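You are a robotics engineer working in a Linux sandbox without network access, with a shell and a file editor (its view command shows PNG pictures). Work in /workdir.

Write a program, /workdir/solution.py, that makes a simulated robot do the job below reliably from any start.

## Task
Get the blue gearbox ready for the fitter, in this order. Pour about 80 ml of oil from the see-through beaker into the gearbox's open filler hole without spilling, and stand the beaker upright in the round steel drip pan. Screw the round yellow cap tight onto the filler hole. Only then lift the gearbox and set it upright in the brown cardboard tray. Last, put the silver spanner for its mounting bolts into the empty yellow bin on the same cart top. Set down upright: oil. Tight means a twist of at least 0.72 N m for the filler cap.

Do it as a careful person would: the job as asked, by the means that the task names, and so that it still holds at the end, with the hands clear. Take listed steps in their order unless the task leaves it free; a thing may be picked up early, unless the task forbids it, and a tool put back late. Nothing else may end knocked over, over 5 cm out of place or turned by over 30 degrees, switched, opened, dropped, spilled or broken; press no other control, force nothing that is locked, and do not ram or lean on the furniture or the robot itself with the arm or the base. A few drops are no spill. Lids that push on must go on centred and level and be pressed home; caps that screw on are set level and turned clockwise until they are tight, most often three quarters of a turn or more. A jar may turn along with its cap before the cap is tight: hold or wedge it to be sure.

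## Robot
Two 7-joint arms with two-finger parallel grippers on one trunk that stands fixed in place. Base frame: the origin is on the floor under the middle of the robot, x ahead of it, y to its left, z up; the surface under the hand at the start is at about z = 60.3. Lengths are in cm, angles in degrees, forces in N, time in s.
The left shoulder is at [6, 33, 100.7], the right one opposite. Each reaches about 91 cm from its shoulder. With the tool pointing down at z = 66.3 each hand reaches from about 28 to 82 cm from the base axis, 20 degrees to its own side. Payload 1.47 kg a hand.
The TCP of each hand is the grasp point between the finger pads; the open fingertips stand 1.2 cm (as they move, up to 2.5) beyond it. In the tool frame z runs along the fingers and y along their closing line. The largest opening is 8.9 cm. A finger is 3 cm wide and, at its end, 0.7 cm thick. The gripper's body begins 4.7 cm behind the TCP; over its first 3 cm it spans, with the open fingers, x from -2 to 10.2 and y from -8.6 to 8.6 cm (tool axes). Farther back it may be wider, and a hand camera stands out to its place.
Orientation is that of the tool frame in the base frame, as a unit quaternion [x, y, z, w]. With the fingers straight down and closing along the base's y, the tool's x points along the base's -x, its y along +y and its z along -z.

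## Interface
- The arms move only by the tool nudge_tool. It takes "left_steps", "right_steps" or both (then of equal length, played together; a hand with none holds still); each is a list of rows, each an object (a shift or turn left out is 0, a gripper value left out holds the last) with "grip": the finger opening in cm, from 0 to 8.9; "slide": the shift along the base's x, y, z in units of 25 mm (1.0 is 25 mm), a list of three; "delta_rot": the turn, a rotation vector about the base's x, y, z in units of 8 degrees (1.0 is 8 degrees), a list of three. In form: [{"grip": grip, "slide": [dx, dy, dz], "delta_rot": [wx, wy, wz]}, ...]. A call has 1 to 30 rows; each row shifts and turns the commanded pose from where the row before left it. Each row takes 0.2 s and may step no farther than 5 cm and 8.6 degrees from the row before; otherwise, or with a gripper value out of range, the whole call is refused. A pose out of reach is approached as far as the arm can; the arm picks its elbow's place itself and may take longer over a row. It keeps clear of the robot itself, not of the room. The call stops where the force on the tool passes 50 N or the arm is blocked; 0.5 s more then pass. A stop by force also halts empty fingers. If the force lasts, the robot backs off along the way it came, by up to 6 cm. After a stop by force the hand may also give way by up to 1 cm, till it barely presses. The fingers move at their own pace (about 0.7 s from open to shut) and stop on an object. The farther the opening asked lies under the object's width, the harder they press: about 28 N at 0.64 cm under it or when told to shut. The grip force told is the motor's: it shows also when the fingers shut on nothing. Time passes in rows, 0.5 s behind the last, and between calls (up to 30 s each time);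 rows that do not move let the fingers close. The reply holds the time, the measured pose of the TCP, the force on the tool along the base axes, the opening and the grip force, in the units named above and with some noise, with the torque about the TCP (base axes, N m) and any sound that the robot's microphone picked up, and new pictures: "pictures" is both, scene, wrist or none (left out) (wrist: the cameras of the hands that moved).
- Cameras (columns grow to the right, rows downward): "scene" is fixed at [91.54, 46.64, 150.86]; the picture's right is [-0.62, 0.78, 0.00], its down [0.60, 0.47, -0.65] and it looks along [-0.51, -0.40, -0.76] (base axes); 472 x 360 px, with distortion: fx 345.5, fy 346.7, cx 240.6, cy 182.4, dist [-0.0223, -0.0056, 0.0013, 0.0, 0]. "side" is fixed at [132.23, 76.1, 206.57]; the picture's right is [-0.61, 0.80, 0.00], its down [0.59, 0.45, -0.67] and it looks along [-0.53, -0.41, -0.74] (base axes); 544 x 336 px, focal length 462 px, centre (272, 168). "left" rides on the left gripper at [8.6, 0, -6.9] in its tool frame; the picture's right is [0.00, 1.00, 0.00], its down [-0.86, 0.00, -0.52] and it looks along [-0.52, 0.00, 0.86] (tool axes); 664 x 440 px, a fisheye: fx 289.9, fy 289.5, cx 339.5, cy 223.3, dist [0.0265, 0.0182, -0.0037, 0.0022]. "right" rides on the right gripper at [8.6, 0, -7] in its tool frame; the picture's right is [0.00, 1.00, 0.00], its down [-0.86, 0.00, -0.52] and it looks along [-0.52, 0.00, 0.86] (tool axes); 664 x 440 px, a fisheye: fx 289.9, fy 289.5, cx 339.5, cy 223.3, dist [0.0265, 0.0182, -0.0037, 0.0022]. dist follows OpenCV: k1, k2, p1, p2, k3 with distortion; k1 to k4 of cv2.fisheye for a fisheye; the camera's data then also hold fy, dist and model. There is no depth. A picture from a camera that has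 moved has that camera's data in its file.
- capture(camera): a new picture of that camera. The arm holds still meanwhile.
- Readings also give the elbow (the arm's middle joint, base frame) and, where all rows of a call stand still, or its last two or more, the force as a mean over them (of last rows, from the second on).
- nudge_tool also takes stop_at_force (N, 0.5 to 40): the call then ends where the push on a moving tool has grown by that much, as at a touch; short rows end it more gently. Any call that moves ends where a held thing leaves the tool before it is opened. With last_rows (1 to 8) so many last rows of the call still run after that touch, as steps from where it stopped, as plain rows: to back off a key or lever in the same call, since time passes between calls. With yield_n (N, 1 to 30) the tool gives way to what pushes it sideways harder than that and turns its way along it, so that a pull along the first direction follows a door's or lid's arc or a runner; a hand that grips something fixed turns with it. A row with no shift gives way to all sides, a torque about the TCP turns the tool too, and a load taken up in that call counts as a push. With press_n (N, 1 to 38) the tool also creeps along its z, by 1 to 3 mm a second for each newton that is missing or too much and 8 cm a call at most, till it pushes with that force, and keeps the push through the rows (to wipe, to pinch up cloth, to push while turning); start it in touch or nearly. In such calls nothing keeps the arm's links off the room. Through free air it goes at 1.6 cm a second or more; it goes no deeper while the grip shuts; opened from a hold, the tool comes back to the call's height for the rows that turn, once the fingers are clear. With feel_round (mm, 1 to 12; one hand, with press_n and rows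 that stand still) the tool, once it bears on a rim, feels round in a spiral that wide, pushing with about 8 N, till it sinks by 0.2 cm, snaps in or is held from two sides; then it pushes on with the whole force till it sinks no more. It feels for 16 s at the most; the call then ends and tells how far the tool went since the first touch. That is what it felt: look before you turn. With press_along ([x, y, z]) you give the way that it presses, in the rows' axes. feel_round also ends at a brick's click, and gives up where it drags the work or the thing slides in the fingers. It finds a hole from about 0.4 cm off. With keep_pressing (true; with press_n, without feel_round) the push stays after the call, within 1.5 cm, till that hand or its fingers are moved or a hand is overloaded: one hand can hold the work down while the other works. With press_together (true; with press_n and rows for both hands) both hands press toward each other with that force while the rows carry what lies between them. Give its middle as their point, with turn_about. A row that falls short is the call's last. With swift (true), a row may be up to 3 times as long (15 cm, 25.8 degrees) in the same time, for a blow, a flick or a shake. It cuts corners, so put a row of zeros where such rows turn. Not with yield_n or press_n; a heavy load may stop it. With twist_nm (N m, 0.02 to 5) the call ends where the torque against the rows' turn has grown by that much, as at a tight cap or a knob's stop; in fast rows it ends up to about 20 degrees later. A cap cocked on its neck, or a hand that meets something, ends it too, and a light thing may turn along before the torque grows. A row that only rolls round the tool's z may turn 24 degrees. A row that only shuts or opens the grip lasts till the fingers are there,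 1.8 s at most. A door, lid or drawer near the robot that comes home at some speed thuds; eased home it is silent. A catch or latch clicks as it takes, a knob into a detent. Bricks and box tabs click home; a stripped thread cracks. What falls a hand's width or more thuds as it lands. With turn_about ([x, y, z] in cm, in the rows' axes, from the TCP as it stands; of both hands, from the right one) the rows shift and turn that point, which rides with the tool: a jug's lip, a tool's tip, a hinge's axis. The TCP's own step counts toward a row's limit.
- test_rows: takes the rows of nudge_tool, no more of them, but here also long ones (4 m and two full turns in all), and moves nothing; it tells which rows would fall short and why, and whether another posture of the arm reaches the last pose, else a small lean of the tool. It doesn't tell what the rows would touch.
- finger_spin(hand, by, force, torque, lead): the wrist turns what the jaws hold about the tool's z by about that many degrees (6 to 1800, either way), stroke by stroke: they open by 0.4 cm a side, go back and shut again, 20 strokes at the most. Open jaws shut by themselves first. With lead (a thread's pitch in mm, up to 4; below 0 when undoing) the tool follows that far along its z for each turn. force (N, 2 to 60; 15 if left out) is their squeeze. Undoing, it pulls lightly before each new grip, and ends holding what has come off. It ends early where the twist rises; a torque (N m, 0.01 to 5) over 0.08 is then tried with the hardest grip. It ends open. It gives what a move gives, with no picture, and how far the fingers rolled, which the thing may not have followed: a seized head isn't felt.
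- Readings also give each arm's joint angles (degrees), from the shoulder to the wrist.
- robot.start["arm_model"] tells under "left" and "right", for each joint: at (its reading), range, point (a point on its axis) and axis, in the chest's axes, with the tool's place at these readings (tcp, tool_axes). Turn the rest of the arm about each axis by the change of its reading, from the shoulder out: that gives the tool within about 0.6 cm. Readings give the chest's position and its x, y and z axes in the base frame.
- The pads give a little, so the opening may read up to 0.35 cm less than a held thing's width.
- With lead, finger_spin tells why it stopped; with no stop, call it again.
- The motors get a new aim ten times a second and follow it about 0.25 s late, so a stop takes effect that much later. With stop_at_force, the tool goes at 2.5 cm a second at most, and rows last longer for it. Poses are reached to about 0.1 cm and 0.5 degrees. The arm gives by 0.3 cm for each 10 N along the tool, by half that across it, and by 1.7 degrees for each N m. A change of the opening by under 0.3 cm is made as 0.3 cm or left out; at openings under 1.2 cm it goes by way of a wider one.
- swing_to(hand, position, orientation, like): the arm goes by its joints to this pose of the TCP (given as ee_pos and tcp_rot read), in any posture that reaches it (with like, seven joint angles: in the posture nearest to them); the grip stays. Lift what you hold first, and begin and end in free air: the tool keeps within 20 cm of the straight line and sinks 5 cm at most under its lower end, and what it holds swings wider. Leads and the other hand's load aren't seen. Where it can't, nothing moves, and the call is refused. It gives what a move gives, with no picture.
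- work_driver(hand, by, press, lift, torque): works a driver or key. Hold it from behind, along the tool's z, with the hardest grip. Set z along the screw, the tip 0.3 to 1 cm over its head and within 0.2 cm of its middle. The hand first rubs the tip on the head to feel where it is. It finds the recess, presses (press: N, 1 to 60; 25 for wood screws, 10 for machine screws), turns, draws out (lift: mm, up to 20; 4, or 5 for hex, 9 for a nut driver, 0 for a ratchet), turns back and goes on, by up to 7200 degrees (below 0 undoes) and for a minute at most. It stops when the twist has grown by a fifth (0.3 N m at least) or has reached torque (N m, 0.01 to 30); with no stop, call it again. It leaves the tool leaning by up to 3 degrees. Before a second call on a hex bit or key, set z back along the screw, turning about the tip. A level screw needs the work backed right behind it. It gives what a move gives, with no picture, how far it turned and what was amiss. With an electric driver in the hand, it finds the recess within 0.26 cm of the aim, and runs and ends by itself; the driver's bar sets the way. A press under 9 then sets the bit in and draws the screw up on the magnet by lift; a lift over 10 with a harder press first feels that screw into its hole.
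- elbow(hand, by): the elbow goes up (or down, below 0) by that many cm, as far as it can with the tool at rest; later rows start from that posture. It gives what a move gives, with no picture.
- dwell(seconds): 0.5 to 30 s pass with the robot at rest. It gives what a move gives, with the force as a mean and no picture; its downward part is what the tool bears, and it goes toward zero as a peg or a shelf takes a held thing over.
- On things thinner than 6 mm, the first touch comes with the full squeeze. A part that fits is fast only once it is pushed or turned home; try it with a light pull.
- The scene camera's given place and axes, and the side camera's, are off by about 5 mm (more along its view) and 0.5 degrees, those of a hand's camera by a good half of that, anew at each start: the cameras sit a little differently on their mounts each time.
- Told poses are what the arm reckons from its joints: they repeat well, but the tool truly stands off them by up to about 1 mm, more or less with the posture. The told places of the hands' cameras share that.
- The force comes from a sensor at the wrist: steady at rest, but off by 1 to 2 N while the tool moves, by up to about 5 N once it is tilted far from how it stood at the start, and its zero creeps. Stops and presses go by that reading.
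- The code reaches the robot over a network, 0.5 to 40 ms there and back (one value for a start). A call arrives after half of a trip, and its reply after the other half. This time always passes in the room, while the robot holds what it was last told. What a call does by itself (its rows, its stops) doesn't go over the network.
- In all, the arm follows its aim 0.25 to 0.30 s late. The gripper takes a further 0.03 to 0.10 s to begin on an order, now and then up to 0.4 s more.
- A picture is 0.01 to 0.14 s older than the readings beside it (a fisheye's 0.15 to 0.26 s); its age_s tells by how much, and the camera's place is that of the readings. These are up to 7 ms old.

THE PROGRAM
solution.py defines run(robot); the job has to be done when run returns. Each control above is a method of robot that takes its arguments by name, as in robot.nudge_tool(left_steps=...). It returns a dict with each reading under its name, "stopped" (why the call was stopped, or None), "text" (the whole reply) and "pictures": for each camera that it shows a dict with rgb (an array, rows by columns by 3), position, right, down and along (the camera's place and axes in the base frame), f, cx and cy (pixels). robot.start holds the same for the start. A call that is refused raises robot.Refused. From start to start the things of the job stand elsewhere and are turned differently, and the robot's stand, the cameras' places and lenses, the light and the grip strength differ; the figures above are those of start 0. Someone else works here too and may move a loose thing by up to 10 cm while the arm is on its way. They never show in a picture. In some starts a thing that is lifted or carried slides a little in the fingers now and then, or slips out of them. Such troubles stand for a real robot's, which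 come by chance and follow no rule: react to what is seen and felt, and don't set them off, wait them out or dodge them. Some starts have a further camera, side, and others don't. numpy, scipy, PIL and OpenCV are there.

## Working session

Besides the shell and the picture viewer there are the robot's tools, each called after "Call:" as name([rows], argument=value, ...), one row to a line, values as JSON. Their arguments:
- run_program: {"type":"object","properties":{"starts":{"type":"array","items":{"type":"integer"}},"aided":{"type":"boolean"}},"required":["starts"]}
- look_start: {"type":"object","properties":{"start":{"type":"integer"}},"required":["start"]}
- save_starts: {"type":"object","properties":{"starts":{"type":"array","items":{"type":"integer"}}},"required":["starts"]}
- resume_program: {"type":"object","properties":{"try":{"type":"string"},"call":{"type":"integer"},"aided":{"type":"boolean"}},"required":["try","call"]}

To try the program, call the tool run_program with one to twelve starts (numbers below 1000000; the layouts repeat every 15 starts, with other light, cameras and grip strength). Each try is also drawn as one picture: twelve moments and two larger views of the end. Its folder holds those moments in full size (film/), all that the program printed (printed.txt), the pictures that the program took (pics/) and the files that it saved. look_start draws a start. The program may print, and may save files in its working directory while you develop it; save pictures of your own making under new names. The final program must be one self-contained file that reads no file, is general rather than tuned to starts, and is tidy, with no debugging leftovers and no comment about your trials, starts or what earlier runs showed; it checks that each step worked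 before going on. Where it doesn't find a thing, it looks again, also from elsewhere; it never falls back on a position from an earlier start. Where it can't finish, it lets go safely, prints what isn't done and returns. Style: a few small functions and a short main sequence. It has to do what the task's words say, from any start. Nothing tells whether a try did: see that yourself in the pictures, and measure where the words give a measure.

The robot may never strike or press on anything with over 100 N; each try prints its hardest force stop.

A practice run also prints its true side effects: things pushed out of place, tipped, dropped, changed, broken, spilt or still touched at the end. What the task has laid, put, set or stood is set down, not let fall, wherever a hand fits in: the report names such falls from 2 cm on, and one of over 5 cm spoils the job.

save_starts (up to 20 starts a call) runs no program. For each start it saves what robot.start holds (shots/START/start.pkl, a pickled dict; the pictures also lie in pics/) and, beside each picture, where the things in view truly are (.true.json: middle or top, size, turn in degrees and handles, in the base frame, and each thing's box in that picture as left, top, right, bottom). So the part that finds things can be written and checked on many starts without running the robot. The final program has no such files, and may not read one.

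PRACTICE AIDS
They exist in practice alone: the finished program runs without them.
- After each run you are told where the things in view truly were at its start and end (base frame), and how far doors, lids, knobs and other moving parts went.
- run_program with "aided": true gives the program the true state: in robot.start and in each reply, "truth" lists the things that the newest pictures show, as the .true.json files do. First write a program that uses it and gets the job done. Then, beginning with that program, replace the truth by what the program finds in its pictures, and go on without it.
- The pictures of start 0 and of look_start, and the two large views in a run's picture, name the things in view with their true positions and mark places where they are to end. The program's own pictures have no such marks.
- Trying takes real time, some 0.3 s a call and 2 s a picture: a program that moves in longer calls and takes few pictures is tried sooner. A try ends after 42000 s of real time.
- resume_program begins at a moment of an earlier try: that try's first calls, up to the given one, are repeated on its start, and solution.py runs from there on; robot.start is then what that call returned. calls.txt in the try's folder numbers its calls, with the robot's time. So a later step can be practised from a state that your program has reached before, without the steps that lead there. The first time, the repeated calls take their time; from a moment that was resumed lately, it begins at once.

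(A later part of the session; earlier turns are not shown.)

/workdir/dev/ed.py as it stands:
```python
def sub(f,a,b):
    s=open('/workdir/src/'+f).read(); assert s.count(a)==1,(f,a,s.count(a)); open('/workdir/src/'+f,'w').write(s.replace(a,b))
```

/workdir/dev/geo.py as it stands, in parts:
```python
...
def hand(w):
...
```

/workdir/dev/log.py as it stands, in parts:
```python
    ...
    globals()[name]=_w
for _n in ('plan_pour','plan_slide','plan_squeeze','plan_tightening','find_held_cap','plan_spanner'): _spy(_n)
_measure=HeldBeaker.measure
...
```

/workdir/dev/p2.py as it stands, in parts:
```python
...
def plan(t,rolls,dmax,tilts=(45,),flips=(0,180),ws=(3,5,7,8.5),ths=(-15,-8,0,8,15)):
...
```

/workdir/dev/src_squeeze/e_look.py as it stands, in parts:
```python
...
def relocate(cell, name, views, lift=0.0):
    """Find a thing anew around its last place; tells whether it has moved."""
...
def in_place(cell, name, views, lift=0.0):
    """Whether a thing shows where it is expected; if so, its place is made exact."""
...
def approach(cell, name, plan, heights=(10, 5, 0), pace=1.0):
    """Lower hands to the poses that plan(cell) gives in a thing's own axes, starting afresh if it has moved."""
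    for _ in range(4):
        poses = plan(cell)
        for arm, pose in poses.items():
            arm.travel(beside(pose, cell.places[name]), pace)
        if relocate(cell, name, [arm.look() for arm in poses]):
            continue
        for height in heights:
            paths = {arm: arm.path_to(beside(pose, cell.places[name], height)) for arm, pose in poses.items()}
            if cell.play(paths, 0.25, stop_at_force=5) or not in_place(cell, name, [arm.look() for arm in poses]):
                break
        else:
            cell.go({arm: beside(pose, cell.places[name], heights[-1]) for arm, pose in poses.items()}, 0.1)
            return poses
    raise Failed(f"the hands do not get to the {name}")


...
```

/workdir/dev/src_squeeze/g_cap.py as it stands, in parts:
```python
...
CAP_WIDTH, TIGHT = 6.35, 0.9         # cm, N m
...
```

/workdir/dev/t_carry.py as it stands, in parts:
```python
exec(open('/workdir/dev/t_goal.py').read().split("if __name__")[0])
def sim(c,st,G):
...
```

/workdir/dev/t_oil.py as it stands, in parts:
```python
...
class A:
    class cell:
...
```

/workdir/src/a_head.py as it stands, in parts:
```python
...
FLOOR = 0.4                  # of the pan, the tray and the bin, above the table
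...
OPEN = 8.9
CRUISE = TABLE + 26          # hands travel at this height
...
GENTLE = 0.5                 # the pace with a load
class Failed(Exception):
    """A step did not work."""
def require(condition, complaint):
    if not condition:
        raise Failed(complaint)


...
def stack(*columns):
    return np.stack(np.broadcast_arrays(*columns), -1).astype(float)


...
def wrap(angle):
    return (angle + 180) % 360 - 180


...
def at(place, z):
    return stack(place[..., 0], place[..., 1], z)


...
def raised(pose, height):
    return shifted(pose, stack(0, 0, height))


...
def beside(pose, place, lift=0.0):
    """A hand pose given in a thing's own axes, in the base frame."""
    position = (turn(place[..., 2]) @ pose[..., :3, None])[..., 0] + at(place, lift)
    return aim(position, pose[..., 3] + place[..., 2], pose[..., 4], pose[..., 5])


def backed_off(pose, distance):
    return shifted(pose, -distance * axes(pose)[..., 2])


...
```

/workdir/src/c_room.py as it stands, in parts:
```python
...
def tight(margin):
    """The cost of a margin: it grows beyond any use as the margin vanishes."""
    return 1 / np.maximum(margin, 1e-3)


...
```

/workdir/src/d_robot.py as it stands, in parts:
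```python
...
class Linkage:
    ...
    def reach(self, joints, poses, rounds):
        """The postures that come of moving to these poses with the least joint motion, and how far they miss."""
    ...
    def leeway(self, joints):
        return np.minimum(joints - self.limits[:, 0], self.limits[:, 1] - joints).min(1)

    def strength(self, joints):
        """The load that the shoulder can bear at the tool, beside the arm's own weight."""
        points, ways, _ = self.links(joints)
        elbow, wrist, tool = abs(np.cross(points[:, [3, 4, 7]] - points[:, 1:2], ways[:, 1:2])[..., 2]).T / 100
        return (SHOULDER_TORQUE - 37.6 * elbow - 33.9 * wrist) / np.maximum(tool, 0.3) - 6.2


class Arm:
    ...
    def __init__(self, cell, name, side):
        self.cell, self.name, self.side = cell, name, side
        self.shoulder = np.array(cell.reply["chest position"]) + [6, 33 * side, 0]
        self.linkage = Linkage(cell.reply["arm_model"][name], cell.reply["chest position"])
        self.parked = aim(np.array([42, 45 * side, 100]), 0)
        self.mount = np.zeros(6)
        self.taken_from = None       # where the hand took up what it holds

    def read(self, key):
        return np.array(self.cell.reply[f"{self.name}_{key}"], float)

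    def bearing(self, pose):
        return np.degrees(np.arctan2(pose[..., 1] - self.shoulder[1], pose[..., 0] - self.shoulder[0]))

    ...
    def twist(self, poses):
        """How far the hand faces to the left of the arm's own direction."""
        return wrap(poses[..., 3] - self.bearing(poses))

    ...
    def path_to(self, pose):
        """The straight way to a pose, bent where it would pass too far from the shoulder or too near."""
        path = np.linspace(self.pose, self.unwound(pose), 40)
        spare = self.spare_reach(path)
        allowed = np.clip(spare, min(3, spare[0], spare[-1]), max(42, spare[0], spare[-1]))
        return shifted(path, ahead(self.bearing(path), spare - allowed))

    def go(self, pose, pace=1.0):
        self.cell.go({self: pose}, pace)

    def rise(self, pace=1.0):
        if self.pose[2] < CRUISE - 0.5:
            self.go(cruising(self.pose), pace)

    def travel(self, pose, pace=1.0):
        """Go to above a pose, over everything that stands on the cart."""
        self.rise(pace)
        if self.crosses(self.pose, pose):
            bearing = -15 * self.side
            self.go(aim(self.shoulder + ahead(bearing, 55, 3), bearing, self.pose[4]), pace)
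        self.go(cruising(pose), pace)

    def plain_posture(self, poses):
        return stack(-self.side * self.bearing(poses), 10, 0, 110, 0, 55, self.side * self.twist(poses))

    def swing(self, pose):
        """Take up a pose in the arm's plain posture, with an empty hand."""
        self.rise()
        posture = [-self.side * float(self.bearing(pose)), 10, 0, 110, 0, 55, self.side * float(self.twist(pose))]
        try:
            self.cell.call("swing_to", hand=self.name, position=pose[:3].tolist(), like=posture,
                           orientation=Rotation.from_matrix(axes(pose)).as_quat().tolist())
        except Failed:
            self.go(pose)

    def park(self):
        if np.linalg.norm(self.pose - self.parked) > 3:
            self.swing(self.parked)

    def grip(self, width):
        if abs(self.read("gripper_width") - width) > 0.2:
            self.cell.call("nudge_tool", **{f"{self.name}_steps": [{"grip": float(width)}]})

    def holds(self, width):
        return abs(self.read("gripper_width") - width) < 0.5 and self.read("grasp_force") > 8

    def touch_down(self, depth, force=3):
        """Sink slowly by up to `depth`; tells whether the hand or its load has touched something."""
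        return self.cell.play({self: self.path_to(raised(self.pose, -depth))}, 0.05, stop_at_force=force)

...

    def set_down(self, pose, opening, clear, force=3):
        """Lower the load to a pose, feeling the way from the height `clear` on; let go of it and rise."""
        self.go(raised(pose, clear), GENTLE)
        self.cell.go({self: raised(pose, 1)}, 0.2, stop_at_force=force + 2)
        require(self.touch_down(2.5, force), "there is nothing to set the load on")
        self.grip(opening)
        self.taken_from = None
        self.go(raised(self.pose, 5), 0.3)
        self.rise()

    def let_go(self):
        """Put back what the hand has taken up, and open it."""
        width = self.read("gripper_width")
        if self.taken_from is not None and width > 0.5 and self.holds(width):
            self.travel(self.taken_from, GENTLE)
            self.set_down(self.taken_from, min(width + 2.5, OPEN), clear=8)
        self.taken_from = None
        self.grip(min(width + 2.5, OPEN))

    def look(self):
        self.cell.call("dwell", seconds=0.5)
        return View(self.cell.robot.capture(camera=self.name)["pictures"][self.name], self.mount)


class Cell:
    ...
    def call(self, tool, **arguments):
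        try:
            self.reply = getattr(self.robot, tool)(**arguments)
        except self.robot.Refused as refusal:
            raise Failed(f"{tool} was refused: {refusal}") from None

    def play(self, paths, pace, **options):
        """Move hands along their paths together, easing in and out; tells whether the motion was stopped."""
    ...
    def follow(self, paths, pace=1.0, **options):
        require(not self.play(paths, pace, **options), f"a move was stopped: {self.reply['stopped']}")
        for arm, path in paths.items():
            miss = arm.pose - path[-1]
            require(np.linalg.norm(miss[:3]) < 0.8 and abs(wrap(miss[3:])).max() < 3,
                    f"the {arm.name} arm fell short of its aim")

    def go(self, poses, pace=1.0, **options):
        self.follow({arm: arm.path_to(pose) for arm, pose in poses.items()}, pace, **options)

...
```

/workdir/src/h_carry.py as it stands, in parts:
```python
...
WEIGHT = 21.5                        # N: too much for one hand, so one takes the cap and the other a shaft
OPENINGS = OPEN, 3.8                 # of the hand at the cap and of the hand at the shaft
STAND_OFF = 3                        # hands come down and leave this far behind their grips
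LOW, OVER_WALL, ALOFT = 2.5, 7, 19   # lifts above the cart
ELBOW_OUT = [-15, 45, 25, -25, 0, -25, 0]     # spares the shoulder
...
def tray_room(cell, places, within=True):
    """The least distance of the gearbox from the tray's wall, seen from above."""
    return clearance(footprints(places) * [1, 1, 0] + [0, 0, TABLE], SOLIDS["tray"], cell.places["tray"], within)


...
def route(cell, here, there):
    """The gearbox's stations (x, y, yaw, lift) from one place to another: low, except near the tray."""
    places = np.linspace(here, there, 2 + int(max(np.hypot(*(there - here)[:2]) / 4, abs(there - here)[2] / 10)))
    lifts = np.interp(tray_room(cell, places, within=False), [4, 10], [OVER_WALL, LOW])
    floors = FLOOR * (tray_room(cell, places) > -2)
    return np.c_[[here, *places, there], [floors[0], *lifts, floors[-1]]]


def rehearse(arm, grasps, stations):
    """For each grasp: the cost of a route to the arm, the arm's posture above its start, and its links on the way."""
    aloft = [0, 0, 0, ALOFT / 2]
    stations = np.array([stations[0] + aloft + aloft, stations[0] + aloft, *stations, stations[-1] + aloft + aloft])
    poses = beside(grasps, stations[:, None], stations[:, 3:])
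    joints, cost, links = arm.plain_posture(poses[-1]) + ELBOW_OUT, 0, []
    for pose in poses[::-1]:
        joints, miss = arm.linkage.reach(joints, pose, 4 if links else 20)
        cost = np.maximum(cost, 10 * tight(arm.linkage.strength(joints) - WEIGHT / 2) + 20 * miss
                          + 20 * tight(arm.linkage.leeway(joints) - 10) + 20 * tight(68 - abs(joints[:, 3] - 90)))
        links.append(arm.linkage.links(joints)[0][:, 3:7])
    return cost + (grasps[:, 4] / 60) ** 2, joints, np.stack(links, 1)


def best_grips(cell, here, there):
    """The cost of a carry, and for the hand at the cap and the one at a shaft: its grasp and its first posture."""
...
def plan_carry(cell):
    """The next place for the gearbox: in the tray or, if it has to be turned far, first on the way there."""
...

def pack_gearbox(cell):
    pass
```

```bash
cd /workdir; cat > /tmp/e1.py <<'EOF'
import sys; sys.path.insert(0,'/workdir/dev')
from ed import sub
sub('d_robot.py','''    def swing(self, pose):
        """Take up a pose in the arm's plain posture, with an empty hand."""
        self.rise()
        posture = [-self.side * float(self.bearing(pose)), 10, 0, 110, 0, 55, self.side * float(self.twist(pose))]
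        try:
            self.cell.call("swing_to", hand=self.name, position=pose[:3].tolist(), like=posture,
''','''    def swing(self, pose, posture=None):
        """Take up a pose with an empty hand, in the arm's plain posture unless another is given."""
        self.rise()
        posture = self.plain_posture(pose) if posture is None else posture
        try:
            self.cell.call("swing_to", hand=self.name, position=pose[:3].tolist(), like=posture.tolist(),
''')
sub('d_robot.py','np.linalg.norm(miss[:3]) < 0.8','np.linalg.norm(miss[:3]) < 1.2')
sub('d_robot.py','[42, 45 * side, 100]','[38, 50 * side, 100]')
sub('d_robot.py','''    def set_down(self, pose, opening, clear, force=3):
        """Lower the load to a pose, feeling the way from the height `clear` on; let go of it and rise."""
        self.go(raised(pose, clear), GENTLE)
        self.cell.go({self: raised(pose, 1)}, 0.2, stop_at_force=force + 2)
        require(self.touch_down(2.5, force), "there is nothing to set the load on")
''','''    def set_down(self, pose, opening, clear, force=3, slack=2.0):
        """Lower the load to within `slack` of a pose, feeling the way from the height `clear` on, and leave it."""
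        self.go(raised(pose, clear), GENTLE)
        touched = self.cell.play({self: self.path_to(raised(pose, 1))}, 0.2, stop_at_force=force + 2)
        require(touched or self.touch_down(2.5, force), "there is nothing to set the load on")
        require(self.pose[2] - pose[2] < slack, "something is in the way of the load")
''')
sub('d_robot.py','min(width + 2.5, OPEN), clear=8)','min(width + 2.5, OPEN), clear=8, slack=8)')
sub('e_look.py','''        poses = plan(cell)
        for arm, pose in poses.items():
            arm.travel(beside(pose, cell.places[name]), pace)
''','''        poses = plan(cell)
        lift = CRUISE - min(pose[2] for pose in poses.values())
        for arm, pose in poses.items():
            arm.travel(beside(pose, cell.places[name], lift), pace)
''')
sub('h_carry.py','''    """The gearbox's stations (x, y, yaw, lift) from one place to another: low, except near the tray."""
    places = np.linspace(here, there, 2 + int(max(np.hypot(*(there - here)[:2]) / 4, abs(there - here)[2] / 10)))
    lifts = np.interp(tray_room(cell, places, within=False), [4, 10], [OVER_WALL, LOW])
    floors = FLOOR * (tray_room(cell, places) > -2)
    return np.c_[[here, *places, there], [floors[0], *lifts, floors[-1]]]
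''','''    """The gearbox's stations (x, y, yaw, lift) from one place to another: low, unless they come near the tray."""
    places = np.linspace(here, there, 2 + int(max(np.hypot(*(there - here)[:2]) / 4, abs(there - here)[2] / 10)))
    lift = OVER_WALL if tray_room(cell, places, within=False).min() < 3 else LOW
    floors = FLOOR * (tray_room(cell, places) > -2)
    return np.c_[[here, *places, there], [floors[0], *[lift] * len(places), floors[-1]]]
''')
sub('h_carry.py','''    aloft = [0, 0, 0, ALOFT / 2]
    stations = np.array([stations[0] + aloft + aloft, stations[0] + aloft, *stations, stations[-1] + aloft + aloft])
    poses = beside(grasps, stations[:, None], stations[:, 3:])
    joints, cost, links = arm.plain_posture(poses[-1]) + ELBOW_OUT, 0, []
    for pose in poses[::-1]:
        joints, miss = arm.linkage.reach(joints, pose, 4 if links else 20)
        cost = np.maximum(cost, 10 * tight(arm.linkage.strength(joints) - WEIGHT / 2) + 20 * miss
                          + 20 * tight(arm.linkage.leeway(joints) - 10) + 20 * tight(68 - abs(joints[:, 3] - 90)))
        links.append(arm.linkage.links(joints)[0][:, 3:7])
    return cost + (grasps[:, 4] / 60) ** 2, joints, np.stack(links, 1)
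''','''    aloft = np.linspace([0, 0, 0, ALOFT], 0, 3, endpoint=False)
    stations = np.concatenate([stations[0] + aloft, stations, stations[-1] + aloft[::-1]])
    poses = beside(grasps, stations[:, None], stations[:, 3:])
    joints, _ = arm.linkage.reach(arm.plain_posture(poses[-1]) + ELBOW_OUT, poses[-1], 20)
    cost, links = 0, []
    for pose in poses[::-1]:
        before, (joints, miss) = joints, arm.linkage.reach(joints, pose, 4)
        cost = np.maximum(cost, 10 * tight(arm.linkage.strength(joints) - WEIGHT / 2) + 20 * miss
                          + 20 * tight(arm.linkage.leeway(joints) - 10) + 20 * tight(68 - abs(joints[:, 3] - 90))
                          + 5 * tight(172 - abs(arm.twist(pose))) + 1.5 * (joints[:, 0] / 90) ** 2
                          + (abs(joints - before).max(1) / 25) ** 2)
        links.append(arm.linkage.links(joints)[0][:, 3:7])
    return cost + (grasps[:, 4] / 60) ** 2, joints, np.stack(links, 1)
''')
sub('h_carry.py','''def pack_gearbox(cell):
    pass
''','''def plan_grips(cell, goal):
    """Swing the hands to above their grips for a carry; gives their poses just behind these."""
    here = cell.places["capped gearbox"]
    cost, grips = best_grips(cell, here, goal)
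    require(cost < 40, "there is no room to carry the gearbox")
    for (arm, (grasp, posture)), width in zip(grips.items(), OPENINGS):
        arm.grip(width)
        arm.swing(beside(backed_off(grasp, STAND_OFF), here, ALOFT), posture)
    return {arm: backed_off(grasp, STAND_OFF) for arm, (grasp, _) in grips.items()}


class HeldGearbox:
    """The gearbox between the hand at its cap and the hand at a shaft."""

    def __init__(self, cell, grasps):
        self.cell, self.grasps = cell, grasps
        self.upper, self.lower = grasps
        self.unloaded = {arm: arm.read("force")[2] for arm in grasps}

    def station(self):
        """The gearbox's (x, y, yaw, lift), by where the hands are."""
        shaft, shaft_at_rest = complex(*(self.lower.pose - self.upper.pose)[:2]), complex(*self.grasps[self.lower][:2])
        lift = min(arm.pose[2] - grasp[2] for arm, grasp in self.grasps.items())
        return np.r_[self.upper.pose[:2], np.angle(shaft / shaft_at_rest, deg=True), lift]

    def held(self):
        return self.upper.holds(CAP_WIDTH) and 0.8 < self.lower.read("gripper_width") < 2.8

    def move(self, stations, pace, **options):
        """Move on through these stations; tells whether the motion was stopped."""
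        stations = np.array([self.station(), *stations])
        stations[:, 2] = np.unwrap(stations[:, 2], period=360)
        paths = {arm: beside(grasp, stations, stations[:, 3]) for arm, grasp in self.grasps.items()}
        return self.cell.play(paths, pace, **options)

    def haul(self, stations):
        """Lift the gearbox to the first of these stations and carry it to the last, making up for the arms' sag."""
        for leg in (stations[:1], stations[:1], *np.array_split(stations[1:], (len(stations) + 2) // 4)):
            require(not self.move(leg, GENTLE), f"the carry was stopped: {self.cell.reply['stopped']}")
            require(self.held(), "the gearbox has slipped")

    def land(self):
        """Lower the gearbox until the hands bear nothing; gives its station."""
        self.move([[*self.station()[:3], FLOOR + 0.5]], 0.2, stop_at_force=6)
        for _ in range(12):
            self.cell.call("dwell", seconds=0.5)
            loads = {arm: self.unloaded[arm] - arm.read("force")[2] for arm in self.grasps}
            if max(loads.values()) < 2:
                break
            self.cell.play({arm: arm.path_to(raised(arm.pose, -0.04 * load)) for arm, load in loads.items()}, 0.1)
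        return self.station()


def carry_gearbox(cell, goal):
    """Carry the gearbox to a place with both hands; if that fails on the way, back to where it stood."""
    grasps = approach(cell, "capped gearbox", lambda c: plan_grips(c, goal), (10, 4, 0))
    here = cell.places["capped gearbox"]
    grasps = {arm: backed_off(pose, -STAND_OFF) for arm, pose in grasps.items()}
    cell.go({arm: beside(grasp, here) for arm, grasp in grasps.items()}, 0.2, stop_at_force=8)
    cell.call("dwell", seconds=0.5)
    gearbox = HeldGearbox(cell, grasps)
    cell.call("nudge_tool", left_steps=[{"grip": 0}], right_steps=[{"grip": 0}])
    try:
        require(gearbox.held(), "the hands have missed the gearbox")
        gearbox.haul(route(cell, here, goal)[1:-1])
        if tray_room(cell, goal) > 0:
            require(in_place(cell, "tray", [arm.look() for arm in grasps]), "the tray has moved")
        require(gearbox.land()[3] < FLOOR + 1, "something is in the way of the gearbox")
    except Failed:
        if gearbox.upper.holds(CAP_WIDTH) and gearbox.station()[3] > 1:
            now = gearbox.station()[:3]
            gearbox.move(route(cell, now, at(here, now[2] + wrap(here[2] - now[2])))[1:-1], GENTLE)
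            gearbox.land()
        raise
    finally:
        cell.places["capped gearbox"] = gearbox.station()[:3]
        cell.call("nudge_tool", **{f"{arm.name}_steps": [{"grip": width}] for arm, width in zip(grasps, OPENINGS)})
        cell.play({arm: np.array([arm.pose, backed_off(arm.pose, STAND_OFF)]) for arm in grasps}, 0.2)
        cell.play({arm: np.array([arm.pose, raised(arm.pose, ALOFT)]) for arm in grasps}, GENTLE)


def pack_gearbox(cell):
    for _ in range(4):
        if tray_room(cell, cell.places["capped gearbox"]) > -0.3:
            return
        carry_gearbox(cell, plan_carry(cell))
        views = [arm.look() for arm in cell.arms]
        relocate(cell, "capped gearbox", views)
        if tray_room(cell, cell.places["capped gearbox"]) > -5:
            relocate(cell, "tray", views)
        for arm in cell.arms:
            arm.park()
    raise Failed("the gearbox does not get into the tray")
''')
EOF
python3 /tmp/e1.py; sed -i "s/'plan_slide','plan_squeeze'/'plan_carry','plan_grips'/" dev/log.py; export OMP_NUM_THREADS=1; cd dev; time python3 t_carry.py 2>&1 | cut -c1-260
```

```text
0 hop  [  30.   -6. -124.] [ 44.  -2. -55.] c10.2 9s  | r 70,20,0 q[54 17 1 143 -37 33 143] q4>132 lee32 dq5 t[29.  1. 14.] | l 90,-32,-24 q[17 74 41 72 -14 74 10] q4>72 lee44 dq3 t[36. 15. 11.]
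0 TRAY [ 44.  -2. -55.] [ 64.   4. -95.] c6.8 6s  | l 330,20,0 q[13 32 27 130 12 8 -62] q4>70 lee50 dq5 t[42. 10. 18.] | r 0,-32,-12 q[-16 59 36 99 -7 53 75] q4>84 lee53 dq3 t[37. 13. 14.]
1 TRAY [ 45.  -5. 175.] [ 71.   0. 256.] c8.4 7s  | l 20,40,0 q[2 68 47 77 -13 75 -123] q4>73 lee49 dq3 t[41. 17. 17.] | r 180,34,0 q[30 63 42 131 69 -70 -14] q4>91 lee25 dq6 t[36. 15. 14.]
2 TRAY [ 36. -12. -82.] [ 74.  -8. -96.] c9.6 8s  | l 20,55,0 q[0 77 57 136 9 -61 -69] q4>61 lee34 dq5 t[43. 21. 13.] | r 0,-18,-12 q[-34 35 36 144 -10 21 93] q4>40 lee34 dq8 t[44. 11. 17.]
3 hop  [36.  3. -1.] [ 40.   2. -40.] c8.3 10s  | l 40,20,0 q[42 23 9 134 -48 32 132] q4>134 lee41 dq7 t[27.  1. 16.] | r 0,-32,12 q[5 67 36 81 -9 63 32] q4>81 lee51 dq3 t[36. 13. 13.]
3 TRAY [ 40.   2. -40.] [62. -0.  0.] c8.2 6s  | r 60,40,0 q[44 42 22 137 53 -48 -18] q4>111 lee41 dq6 t[33. 14. 15.] | l 270,45,0 q[-27 63 44 109 -2 45 -122] q4>98 lee50 dq3 t[32. 17. 11.]
4 TRAY [ 27.  -6. -18.] [ 70.  -6. -90.] c7.3 8s  | l 10,40,0 q[63 48 28 125 85 -58 -19] q4>69 lee37 dq6 t[42. 16. 16.] | r 0,-32,0 q[-18 52 41 120 -18 47 52] q4>75 lee49 dq3 t[39. 13. 15.]
5 TRAY [50. -4. 80.] [78. -1. 66.] c15.2 11s  | r 0,40,0 q[-28 52 52 132 8 -3 -82] q4>60 lee43 dq5 t[45. 16. 18.] | l 270,45,-24 q[17 71 36 133 21 -75 -1] q4>96 lee20 dq4 t[35. 16. 12.]
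6 hop  [ 49.  -7. 165.] [ 54.  -5. 179.] c5.4 7s  | l 80,20,0 q[10 46 31 105 -3 31 -80] q4>101 lee71 dq1 t[36. 10. 17.] | r 90,-44,-48 q[-35 63 35 110 25 51 96] q4>76 lee43 dq7 t[35. 14. 10.]
6 TRAY [ 54.  -5. 179.] [ 83.   4. 179.] c14.4 7s  | l 130,55,0 q[-8 69 49 124 4 -44 -58] q4>59 lee32 dq5 t[44. 19. 15.] | r 90,-32,24 q[-32 59 41 135 -6 -23 76] q4>34 lee26 dq8 t[46. 14. 17.]
7 hop  [  35.   -4. -170.] [  53.   -8. -217.] c7.0 12s  | l 90,20,0 q[24 27 27 141 18 -2 -52] q4>87 lee39 dq5 t[38. 10. 17.] | r 90,-32,-48 q[-26 63 39 110 -2 62 107] q4>110 lee54 dq3 t[26. 16.  6.]
7 TRAY [  53.   -8. -217.] [  80.  -13. -257.] c10.1 7s  | r 320,55,0 q[-41 69 56 112 3 34 -108] q4>67 lee37 dq3 t[41. 22. 13.] | l 180,45,12 q[16 69 38 129 30 -70 -51] q4>51 lee25 dq9 t[43. 16. 14.]
8 TRAY [ 40. -20. -47.] [ 76.  -6. -90.] c8.6 7s  | l 20,55,0 q[40 74 46 98 46 -72 -48] q4>60 lee23 dq5 t[43. 19. 13.] | r 0,-32,12 q[-49 52 42 122 -9 38 38] q4>69 lee44 dq3 t[41. 15. 16.]
9 TRAY [  46.   -4. -177.] [  70.  -17. -267.] c7.8 7s  | r 340,40,0 q[-12 64 49 89 -16 73 -126] q4>89 lee49 dq3 t[36. 17. 15.] | l 180,34,0 q[63 55 16 112 92 -45 -24] q4>58 lee37 dq9 t[42. 14. 15.]
10 TRAY [ 38. -11.  56.] [ 71. -25.   4.] c12.7 7s  | r 90,40,0 q[-30 44 49 127 -2 49 -127] q4>67 lee48 dq3 t[41. 14. 16.] | l 270,45,12 q[44 69 37 129 49 -79 -34] q4>39 lee16 dq10 t[45. 15. 14.]
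11 TRAY [ 36. -16.   2.] [ 70.  -7. -99.] c8.1 7s  | l 40,20,0 q[84 46 -23 97 -3 46 111] q4>61 lee51 dq5 t[46.  8. 21.] | r 0,-32,0 q[-16 61 41 96 -28 69 35] q4>82 lee54 dq3 t[37. 14. 14.]
12 hop  [ 42. -22. 179.] [ 57. -17. 270.] c11.8 10s  | l 90,40,0 q[53 65 -21 75 -95 -44 70] q4>75 lee50 dq3 t[42.  9. 18.] | r 90,-18,0 q[-23 29 22 145 41 11 47] q4>52 lee35 dq5 t[43.  5. 17.]
12 TRAY [ 57. -17. 270.] [ 79. -11. 270.] c12.6 7s  | l 40,55,0 q[25 65 26 98 5 -34 -31] q4>38 lee26 dq6 t[48. 13. 18.] | r 0,-32,12 q[-48 55 41 122 6 13 60] q4>51 lee37 dq6 t[44. 14. 16.]
13 TRAY [  34.   -4. -112.] [  78.    9. -180.] c9.9 8s  | l 110,40,0 q[53 49 30 122 83 -59 -22] q4>63 lee36 dq7 t[43. 16. 16.] | r 90,-32,24 q[-35 63 50 123 -20 32 38] q4>56 lee35 dq4 t[44. 19. 17.]
14 hop  [  36.   -9. -127.] [ 51.  -4. -47.] c10.0 9s  | r 100,40,0 q[26 57 46 130 86 -76 -8] q4>130 lee19 dq3 t[26. 12. 10.] | l 90,-18,-36 q[12 80 48 67 -16 66 1] q4>67 lee38 dq3 t[37. 18. 10.]
14 TRAY [ 51.  -4. -47.] [ 74.   4. -87.] c7.5 7s  | l 0,40,0 q[-3 59 54 124 41 -38 -74] q4>61 lee48 dq7 t[45. 16. 19.] | r 0,-32,24 q[-33 69 47 102 -11 32 44] q4>79 lee44 dq3 t[39. 18. 15.]
real	2m51.616s
user	2m50.383s
sys	0m0.673s
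```

```bash
cd /workdir; grep -h "FIND spanner" runs/01[89]*/log.txt runs/020*/log.txt | grep -v survey | head -40; echo; grep -h -A12 "PLAN_SPANNER" runs/019_start0/log.txt 2>/dev/null| cut -c1-220 | head -50; ls runs | tail -30
```

```text
  FIND spanner trial/stow_spanner/approach/relocate/find v62 z86 err [-0.04  0.09  0.13] sure 2.02 (0.2s)
  FIND spanner trial/stow_spanner/relocate/find v68 z86 err [-0.05  0.09 -0.09] sure 1.91 (0.2s)
  FIND spanner trial/stow_spanner/approach/relocate/find v75 z86 err [-0.04 -0.08 -0.33] sure 2.06 (0.2s)
  FIND spanner trial/stow_spanner/approach/relocate/find v83 z86 err [-0.13 -0.08 -0.01] sure 2.08 (0.2s)
  FIND spanner trial/stow_spanner/approach/relocate/find v61 z86 err [0.05 0.08 0.37] sure 2.02 (0.2s)
  FIND spanner trial/stow_spanner/relocate/find v68 z86 err [ 0.19 -0.03  0.42] sure 1.60 (0.2s)
  FIND spanner trial/stow_spanner/approach/relocate/find v58 z86 err [-0.13 -0.    0.28] sure 2.03 (0.2s)
  FIND spanner trial/stow_spanner/relocate/find v64 z86 err [-0.01  0.06  0.28] sure 1.55 (0.2s)
  FIND spanner trial/stow_spanner/approach/relocate/find v53 z86 err [-0.01 -0.19  0.17] sure 1.80 (0.2s)
  FIND spanner trial/stow_spanner/relocate/find v59 z86 err [-0.08 -0.32  0.18] sure 1.69 (0.2s)
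  FIND spanner trial/stow_spanner/approach/relocate/find v70 z86 err [-0.01  0.1   0.1 ] sure 1.89 (0.2s)
  FIND spanner trial/stow_spanner/relocate/find v76 z86 err [ 0.01  0.06 -1.01] sure 1.61 (0.2s)
  FIND spanner trial/stow_spanner/approach/relocate/find v62 z86 err [-0.02 -0.02  0.21] sure 1.43 (0.2s)
  FIND spanner trial/stow_spanner/approach/relocate/find v74 z86 err [-0.04 -0.09  0.01] sure 1.42 (0.2s)
  FIND spanner trial/stow_spanner/approach/relocate/find v61 z86 err [ 0.25 -0.   -0.2 ] sure 1.97 (0.2s)
  FIND spanner trial/stow_spanner/relocate/find v67 z86 err [0.15 0.04 0.47] sure 1.94 (0.2s)

015_start0
015_start1
015_start10
015_start11
015_start12
015_start14
015_start2
015_start4
015_start5
015_start6
015_start7
015_start9
016_start2
016_start8
017_start2
017_start8
018_start0
018_start10
018_start11
018_start12
018_start13
018_start2
018_start3
018_start5
018_start6
018_start7
018_start8
018_start9
019_start12
020_start12
```

```bash
cd /workdir; for s in 6 10; do echo == $s; grep -A200 "PLAN_SPANNER" runs/018_start$s/log.txt | grep -E "stow_spanner|>>>|NOTE|TRUTH" | grep -v -E "FIND|REFINE" | cut -c1-170 | sed -e 's/trial\/stow_spanner\///' -e 's/T\[[^]]*\]//' | head -48; done
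```

```text
== 6
#262 t466 r16 approach/travel  | L17 [52.4 13.5 86.3 -84.7 -0.1 -0.2] F[0.0 -0.6 -0.2]  w3.96 g0.1 q[13 14 10 118 -3 49 -59]
   NOTE None | stops so far: 1
#265 t474 r22 approach  | L19 [52.5 13.6 72.6 -85.1 0.1 0.2] F[-0.2 -0.5 -0.5]  w3.96 g0.1 q[14 30 8 121 -8 29 -56]
   NOTE None | stops so far: 1
#268 t478 r9 approach  | L8 [52.4 13.5 66.6 -84.6 0.1 0.1] F[-0.1 -0.4 -0.4]  w3.96 g0.1 q[16 40 6 118 -10 22 -54]
   NOTE None | stops so far: 1
#271 t481 r6 approach  | L4 [52.6 13.6 63.7 -84.5 -0.1 -0.2] F[0.1 -0.5 -0.6]  w3.96 g0.3 q[16 44 5 116 -11 20 -54]
   NOTE None | stops so far: 1
#274 t483 r3 approach  | L1 [52.4 13.6 63.6 -85.1 -0.1 -0.2] F[0.0 -0.6 -0.6]  w3.96 g0.0 q[16 44 6 116 -11 20 -54]
   NOTE None | stops so far: 1
#275 t485 r6 touch_down  | L11 [52.5 13.6 62.7 -85.1 -0.1 -0.2] F[-0.1 -0.6 0.1]  w3.96 g0.0 q[16 46 5 116 -11 19 -54]
   NOTE stopped in row 9 (left hand): the force on the tool changed by as much as was asked; the commanded pose now lies on the row's line, as far along as the tool got |
#276 t486 r3 trial/stow_spanner  | L1 [52.5 13.6 62.9 -85.1 -0.1 -0.2] F[-0.1 -0.7 -0.5]  w3.96 g0.0 q[16 46 5 116 -11 20 -54]
   NOTE None | stops so far: 1
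#277 t487 r4 take_up/grip  | L1 [52.5 13.6 62.9 -85.1 -0.1 -0.2] F[0.0 -0.7 -0.7]  w1.36 g28.0 q[16 46 5 116 -11 20 -54]
   NOTE None | stops so far: 1
#278 t488 r5 take_up  | L4 [52.4 13.6 64.9 -85.1 -0.1 -0.2] F[0.0 -0.7 -1.7]  w1.36 g27.9 q[16 42 6 117 -11 21 -54]
   NOTE None | stops so far: 1
#279 t491 r7 take_up/rise  | L8 [52.4 13.6 86.4 -85.1 -0.1 -0.2] F[0.0 -0.9 -1.7]  w1.36 g27.8 q[10 14 13 118 -4 49 -60]
   NOTE None | stops so far: 1
#280 t495 r14 approach/travel  | L12 [82.9 29.8 86.2 -83.9 0.3 24.2] F[-0.3 0.2 -1.4]  w1.36 g27.7 q[0 52 5 66 -11 39 -74]
   NOTE None | stops so far: 1
   TRUTH spanner [52.5 13.6 95. ] -> [83.9 30.  96. ] z 84.0
#283 t498 r8 approach/travel  | L1 [80.2 30.5 86.3 -84.1 -0.4 23.9] F[-0.2 -0.3 -1.4]  w1.36 g28.0 q[-1 45 5 78 -12 34 -73]
   NOTE None | stops so far: 1
   TRUTH spanner [83.9 30.  96. ] -> [81.2 30.6 96. ] z 84.1
#286 t502 r8 approach/travel  | L1 [83.2 30.7 86.4 -83.9 0.4 24.1] F[-0.1 -0.2 -1.6]  w1.36 g27.9 q[-1 52 6 65 -11 39 -75]
   NOTE None | stops so far: 1
   TRUTH spanner [81.2 30.6 96. ] -> [84.2 30.8 96. ] z 84.2
#289 t510 r25 approach/travel  | L26 [77.9 27.0 86.4 36.3 -0.3 -23.6] F[0.1 -0.1 -1.8]  w1.36 g28.0 q[3 47 -4 70 29 52 20]
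   NOTE None | stops so far: 1
   TRUTH spanner [84.2 30.8 96. ] -> [  78.4   26.2 -144. ] z 84.2
>>> Could not put the spanner into the bin: the hands do not get to the bin
   NOTE None | stops so far: 1
   NOTE None | stops so far: 1
   NOTE None | stops so far: 1
   NOTE None | stops so far: 1
   NOTE stopped in row 9 (left hand): the force on the tool changed by as much as was asked; the commanded pose now lies on the row's line, as far along as the tool got |
   NOTE None | stops so far: 1
   NOTE None | stops so far: 1
   NOTE None | stops so far: 1
   NOTE None | stops so far: 1
   NOTE None | stops so far: 1
   NOTE None | stops so far: 1
   TRUTH spanner [  78.4   26.2 -144. ] -> [52.5 13.6 95. ] z 60.7
   NOTE None | stops so far: 1
   NOTE None | stops so far: 1
#313 t567 r15 approach/travel  | L18 [52.4 13.5 86.3 -85.1 0.2 -0.0] F[-0.2 -0.5 -0.5]  w3.88 g0.0 q[17 14 6 118 -2 48 -61]
== 10
#319 t555 r14 approach/travel  | L14 [54.8 25.7 86.3 65.6 0.2 0.4] F[-0.6 0.2 0.5]  w4.01 g0.0 q[-7 13 16 120 -5 48 78]
   NOTE None | stops so far: 2
   TRUTH gearbox [ 70.7  -25.72  10.  ] -> [ 71.34 -24.92  18.  ] z 68.2
   TRUTH tray [  74.1  -22.3 -176. ] -> [  73.6  -22.6 -175. ] z 60.7
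#322 t562 r19 approach  | L19 [54.8 25.7 72.6 65.8 -0.0 0.2] F[-0.8 0.1 0.8]  w4.01 g0.0 q[-3 30 11 123 -12 29 83]
   NOTE None | stops so far: 2
#325 t567 r9 approach  | L8 [54.7 25.7 66.7 65.4 0.0 -0.2] F[-0.8 0.3 0.8]  w4.01 g0.1 q[-2 39 9 121 -16 22 85]
   NOTE None | stops so far: 2
#328 t570 r6 approach  | L5 [54.8 25.7 63.6 65.4 0.0 -0.2] F[-0.8 0.3 0.7]  w4.01 g0.0 q[-1 44 8 119 -16 18 86]
   NOTE None | stops so far: 2
#331 t571 r3 approach  | L1 [54.8 25.7 63.6 65.9 0.0 -0.2] F[-0.8 0.2 0.4]  w4.01 g0.0 q[-1 44 8 119 -16 18 86]
   NOTE None | stops so far: 2
#332 t574 r6 touch_down  | L11 [54.7 25.7 62.7 65.9 -0.1 -0.1] F[-0.6 0.1 1.0]  w4.01 g0.1 q[0 45 7 118 -16 18 86]
   NOTE stopped in row 8 (left hand): the force on the tool changed by as much as was asked; the commanded pose now lies on the row's line, as far along as the tool got |
#333 t574 r2 trial/stow_spanner  | L1 [54.7 25.7 62.9 65.9 0.0 -0.2] F[-1.1 0.2 0.8]  w4.01 g0.1 q[0 45 7 118 -16 18 86]
   NOTE None | stops so far: 2
#334 t575 r4 take_up/grip  | L1 [54.7 25.7 62.9 65.9 0.0 -0.2] F[-1.3 0.5 0.5]  w1.37 g24.8 q[0 45 7 118 -16 18 86]
   NOTE None | stops so far: 2
#335 t577 r4 take_up  | L4 [54.7 25.7 64.9 65.9 0.0 -0.2] F[-1.0 0.2 -0.6]  w1.37 g24.7 q[-1 41 8 120 -16 20 86]
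   NOTE None | stops so far: 2
#336 t578 r6 take_up/rise  | L8 [54.7 25.7 81.4 65.9 -0.0 -0.3] F[-0.9 0.5 0.4]  w0.0 g19.8 q[-6 17 14 123 -6 40 79]
   NOTE stopped in row 6 (left hand): the held thing left the tool; the commanded pose is now the measured one | heard: thud stops so far: 2 stopped in row 6 (left hand):
>>> Could not put the spanner into the bin: a move was stopped: stopped in row 6 (left hand): the held thing left the tool; the commanded pose is now the measured one
   NOTE None | stops so far: 2
   NOTE None | stops so far: 2
   NOTE None | stops so far: 2
   NOTE None | stops so far: 2
   NOTE None | stops so far: 2
   NOTE None | stops so far: 2
   NOTE None | stops so far: 2
#352 t606 r3 grip  | L1 [42.0 45.1 100.0 0.2 -0.2 0.0] F[-1.1 0.2 0.3]  w4.01 g0.0 q[-6 -19 -11 130 -4 68 -15]
   NOTE None | stops so far: 2
#353 t611 r13 approach/travel  | L14 [54.9 25.6 86.2 67.8 0.1 -0.1] F[-1.1 0.4 0.4]  w4.01 g0.2 q[4 12 5 120 -2 48 78]
   NOTE None | stops so far: 2
#356 t618 r20 approach  | L19 [55.0 25.7 72.6 67.8 0.1 -0.1] F[-1.1 0.3 0.7]  w4.01 g0.0 q[5 29 3 122 -4 28 79]
   NOTE None | stops so far: 2
#359 t622 r8 approach  | L8 [55.0 25.7 66.7 68.2 0.1 -0.1] F[-1.0 0.6 0.6]  w4.01 g0.1 q[6 38 2 120 -4 21 80]
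   NOTE None | stops so far: 2
#362 t625 r6 approach  | L5 [55.0 25.8 63.6 68.2 0.1 0.1] F[-1.0 0.5 0.7]  w4.01 g0.1 q[6 43 2 118 -4 18 80]
   NOTE None | stops so far: 2
#365 t627 r2 approach  | L1 [55.0 25.7 63.7 67.8 0.1 0.1] F[-1.1 0.4 0.5]  w4.01 g0.0 q[6 43 2 118 -4 18 79]
   NOTE None | stops so far: 2
#366 t629 r6 touch_down  | L11 [55.0 25.8 62.7 67.8 0.1 0.1] F[-1.3 0.5 0.9]  w4.01 g0.0 q[6 45 2 118 -4 18 79]
   NOTE stopped in row 8 (left hand): the force on the tool changed by as much as was asked; the commanded pose now lies on the row's line, as far along as the tool got |
#367 t630 r3 trial/stow_spanner  | L1 [55.1 25.8 63.0 67.8 0.2 0.0] F[-1.2 0.3 0.4]  w4.01 g0.0 q[6 44 2 118 -4 18 79]
   NOTE None | stops so far: 2
#368 t631 r3 take_up/grip  | L1 [55.1 25.8 62.9 68.0 0.1 0.1] F[-1.2 0.3 0.6]  w1.37 g24.9 q[7 44 2 118 -4 18 79]
   NOTE None | stops so far: 2
```

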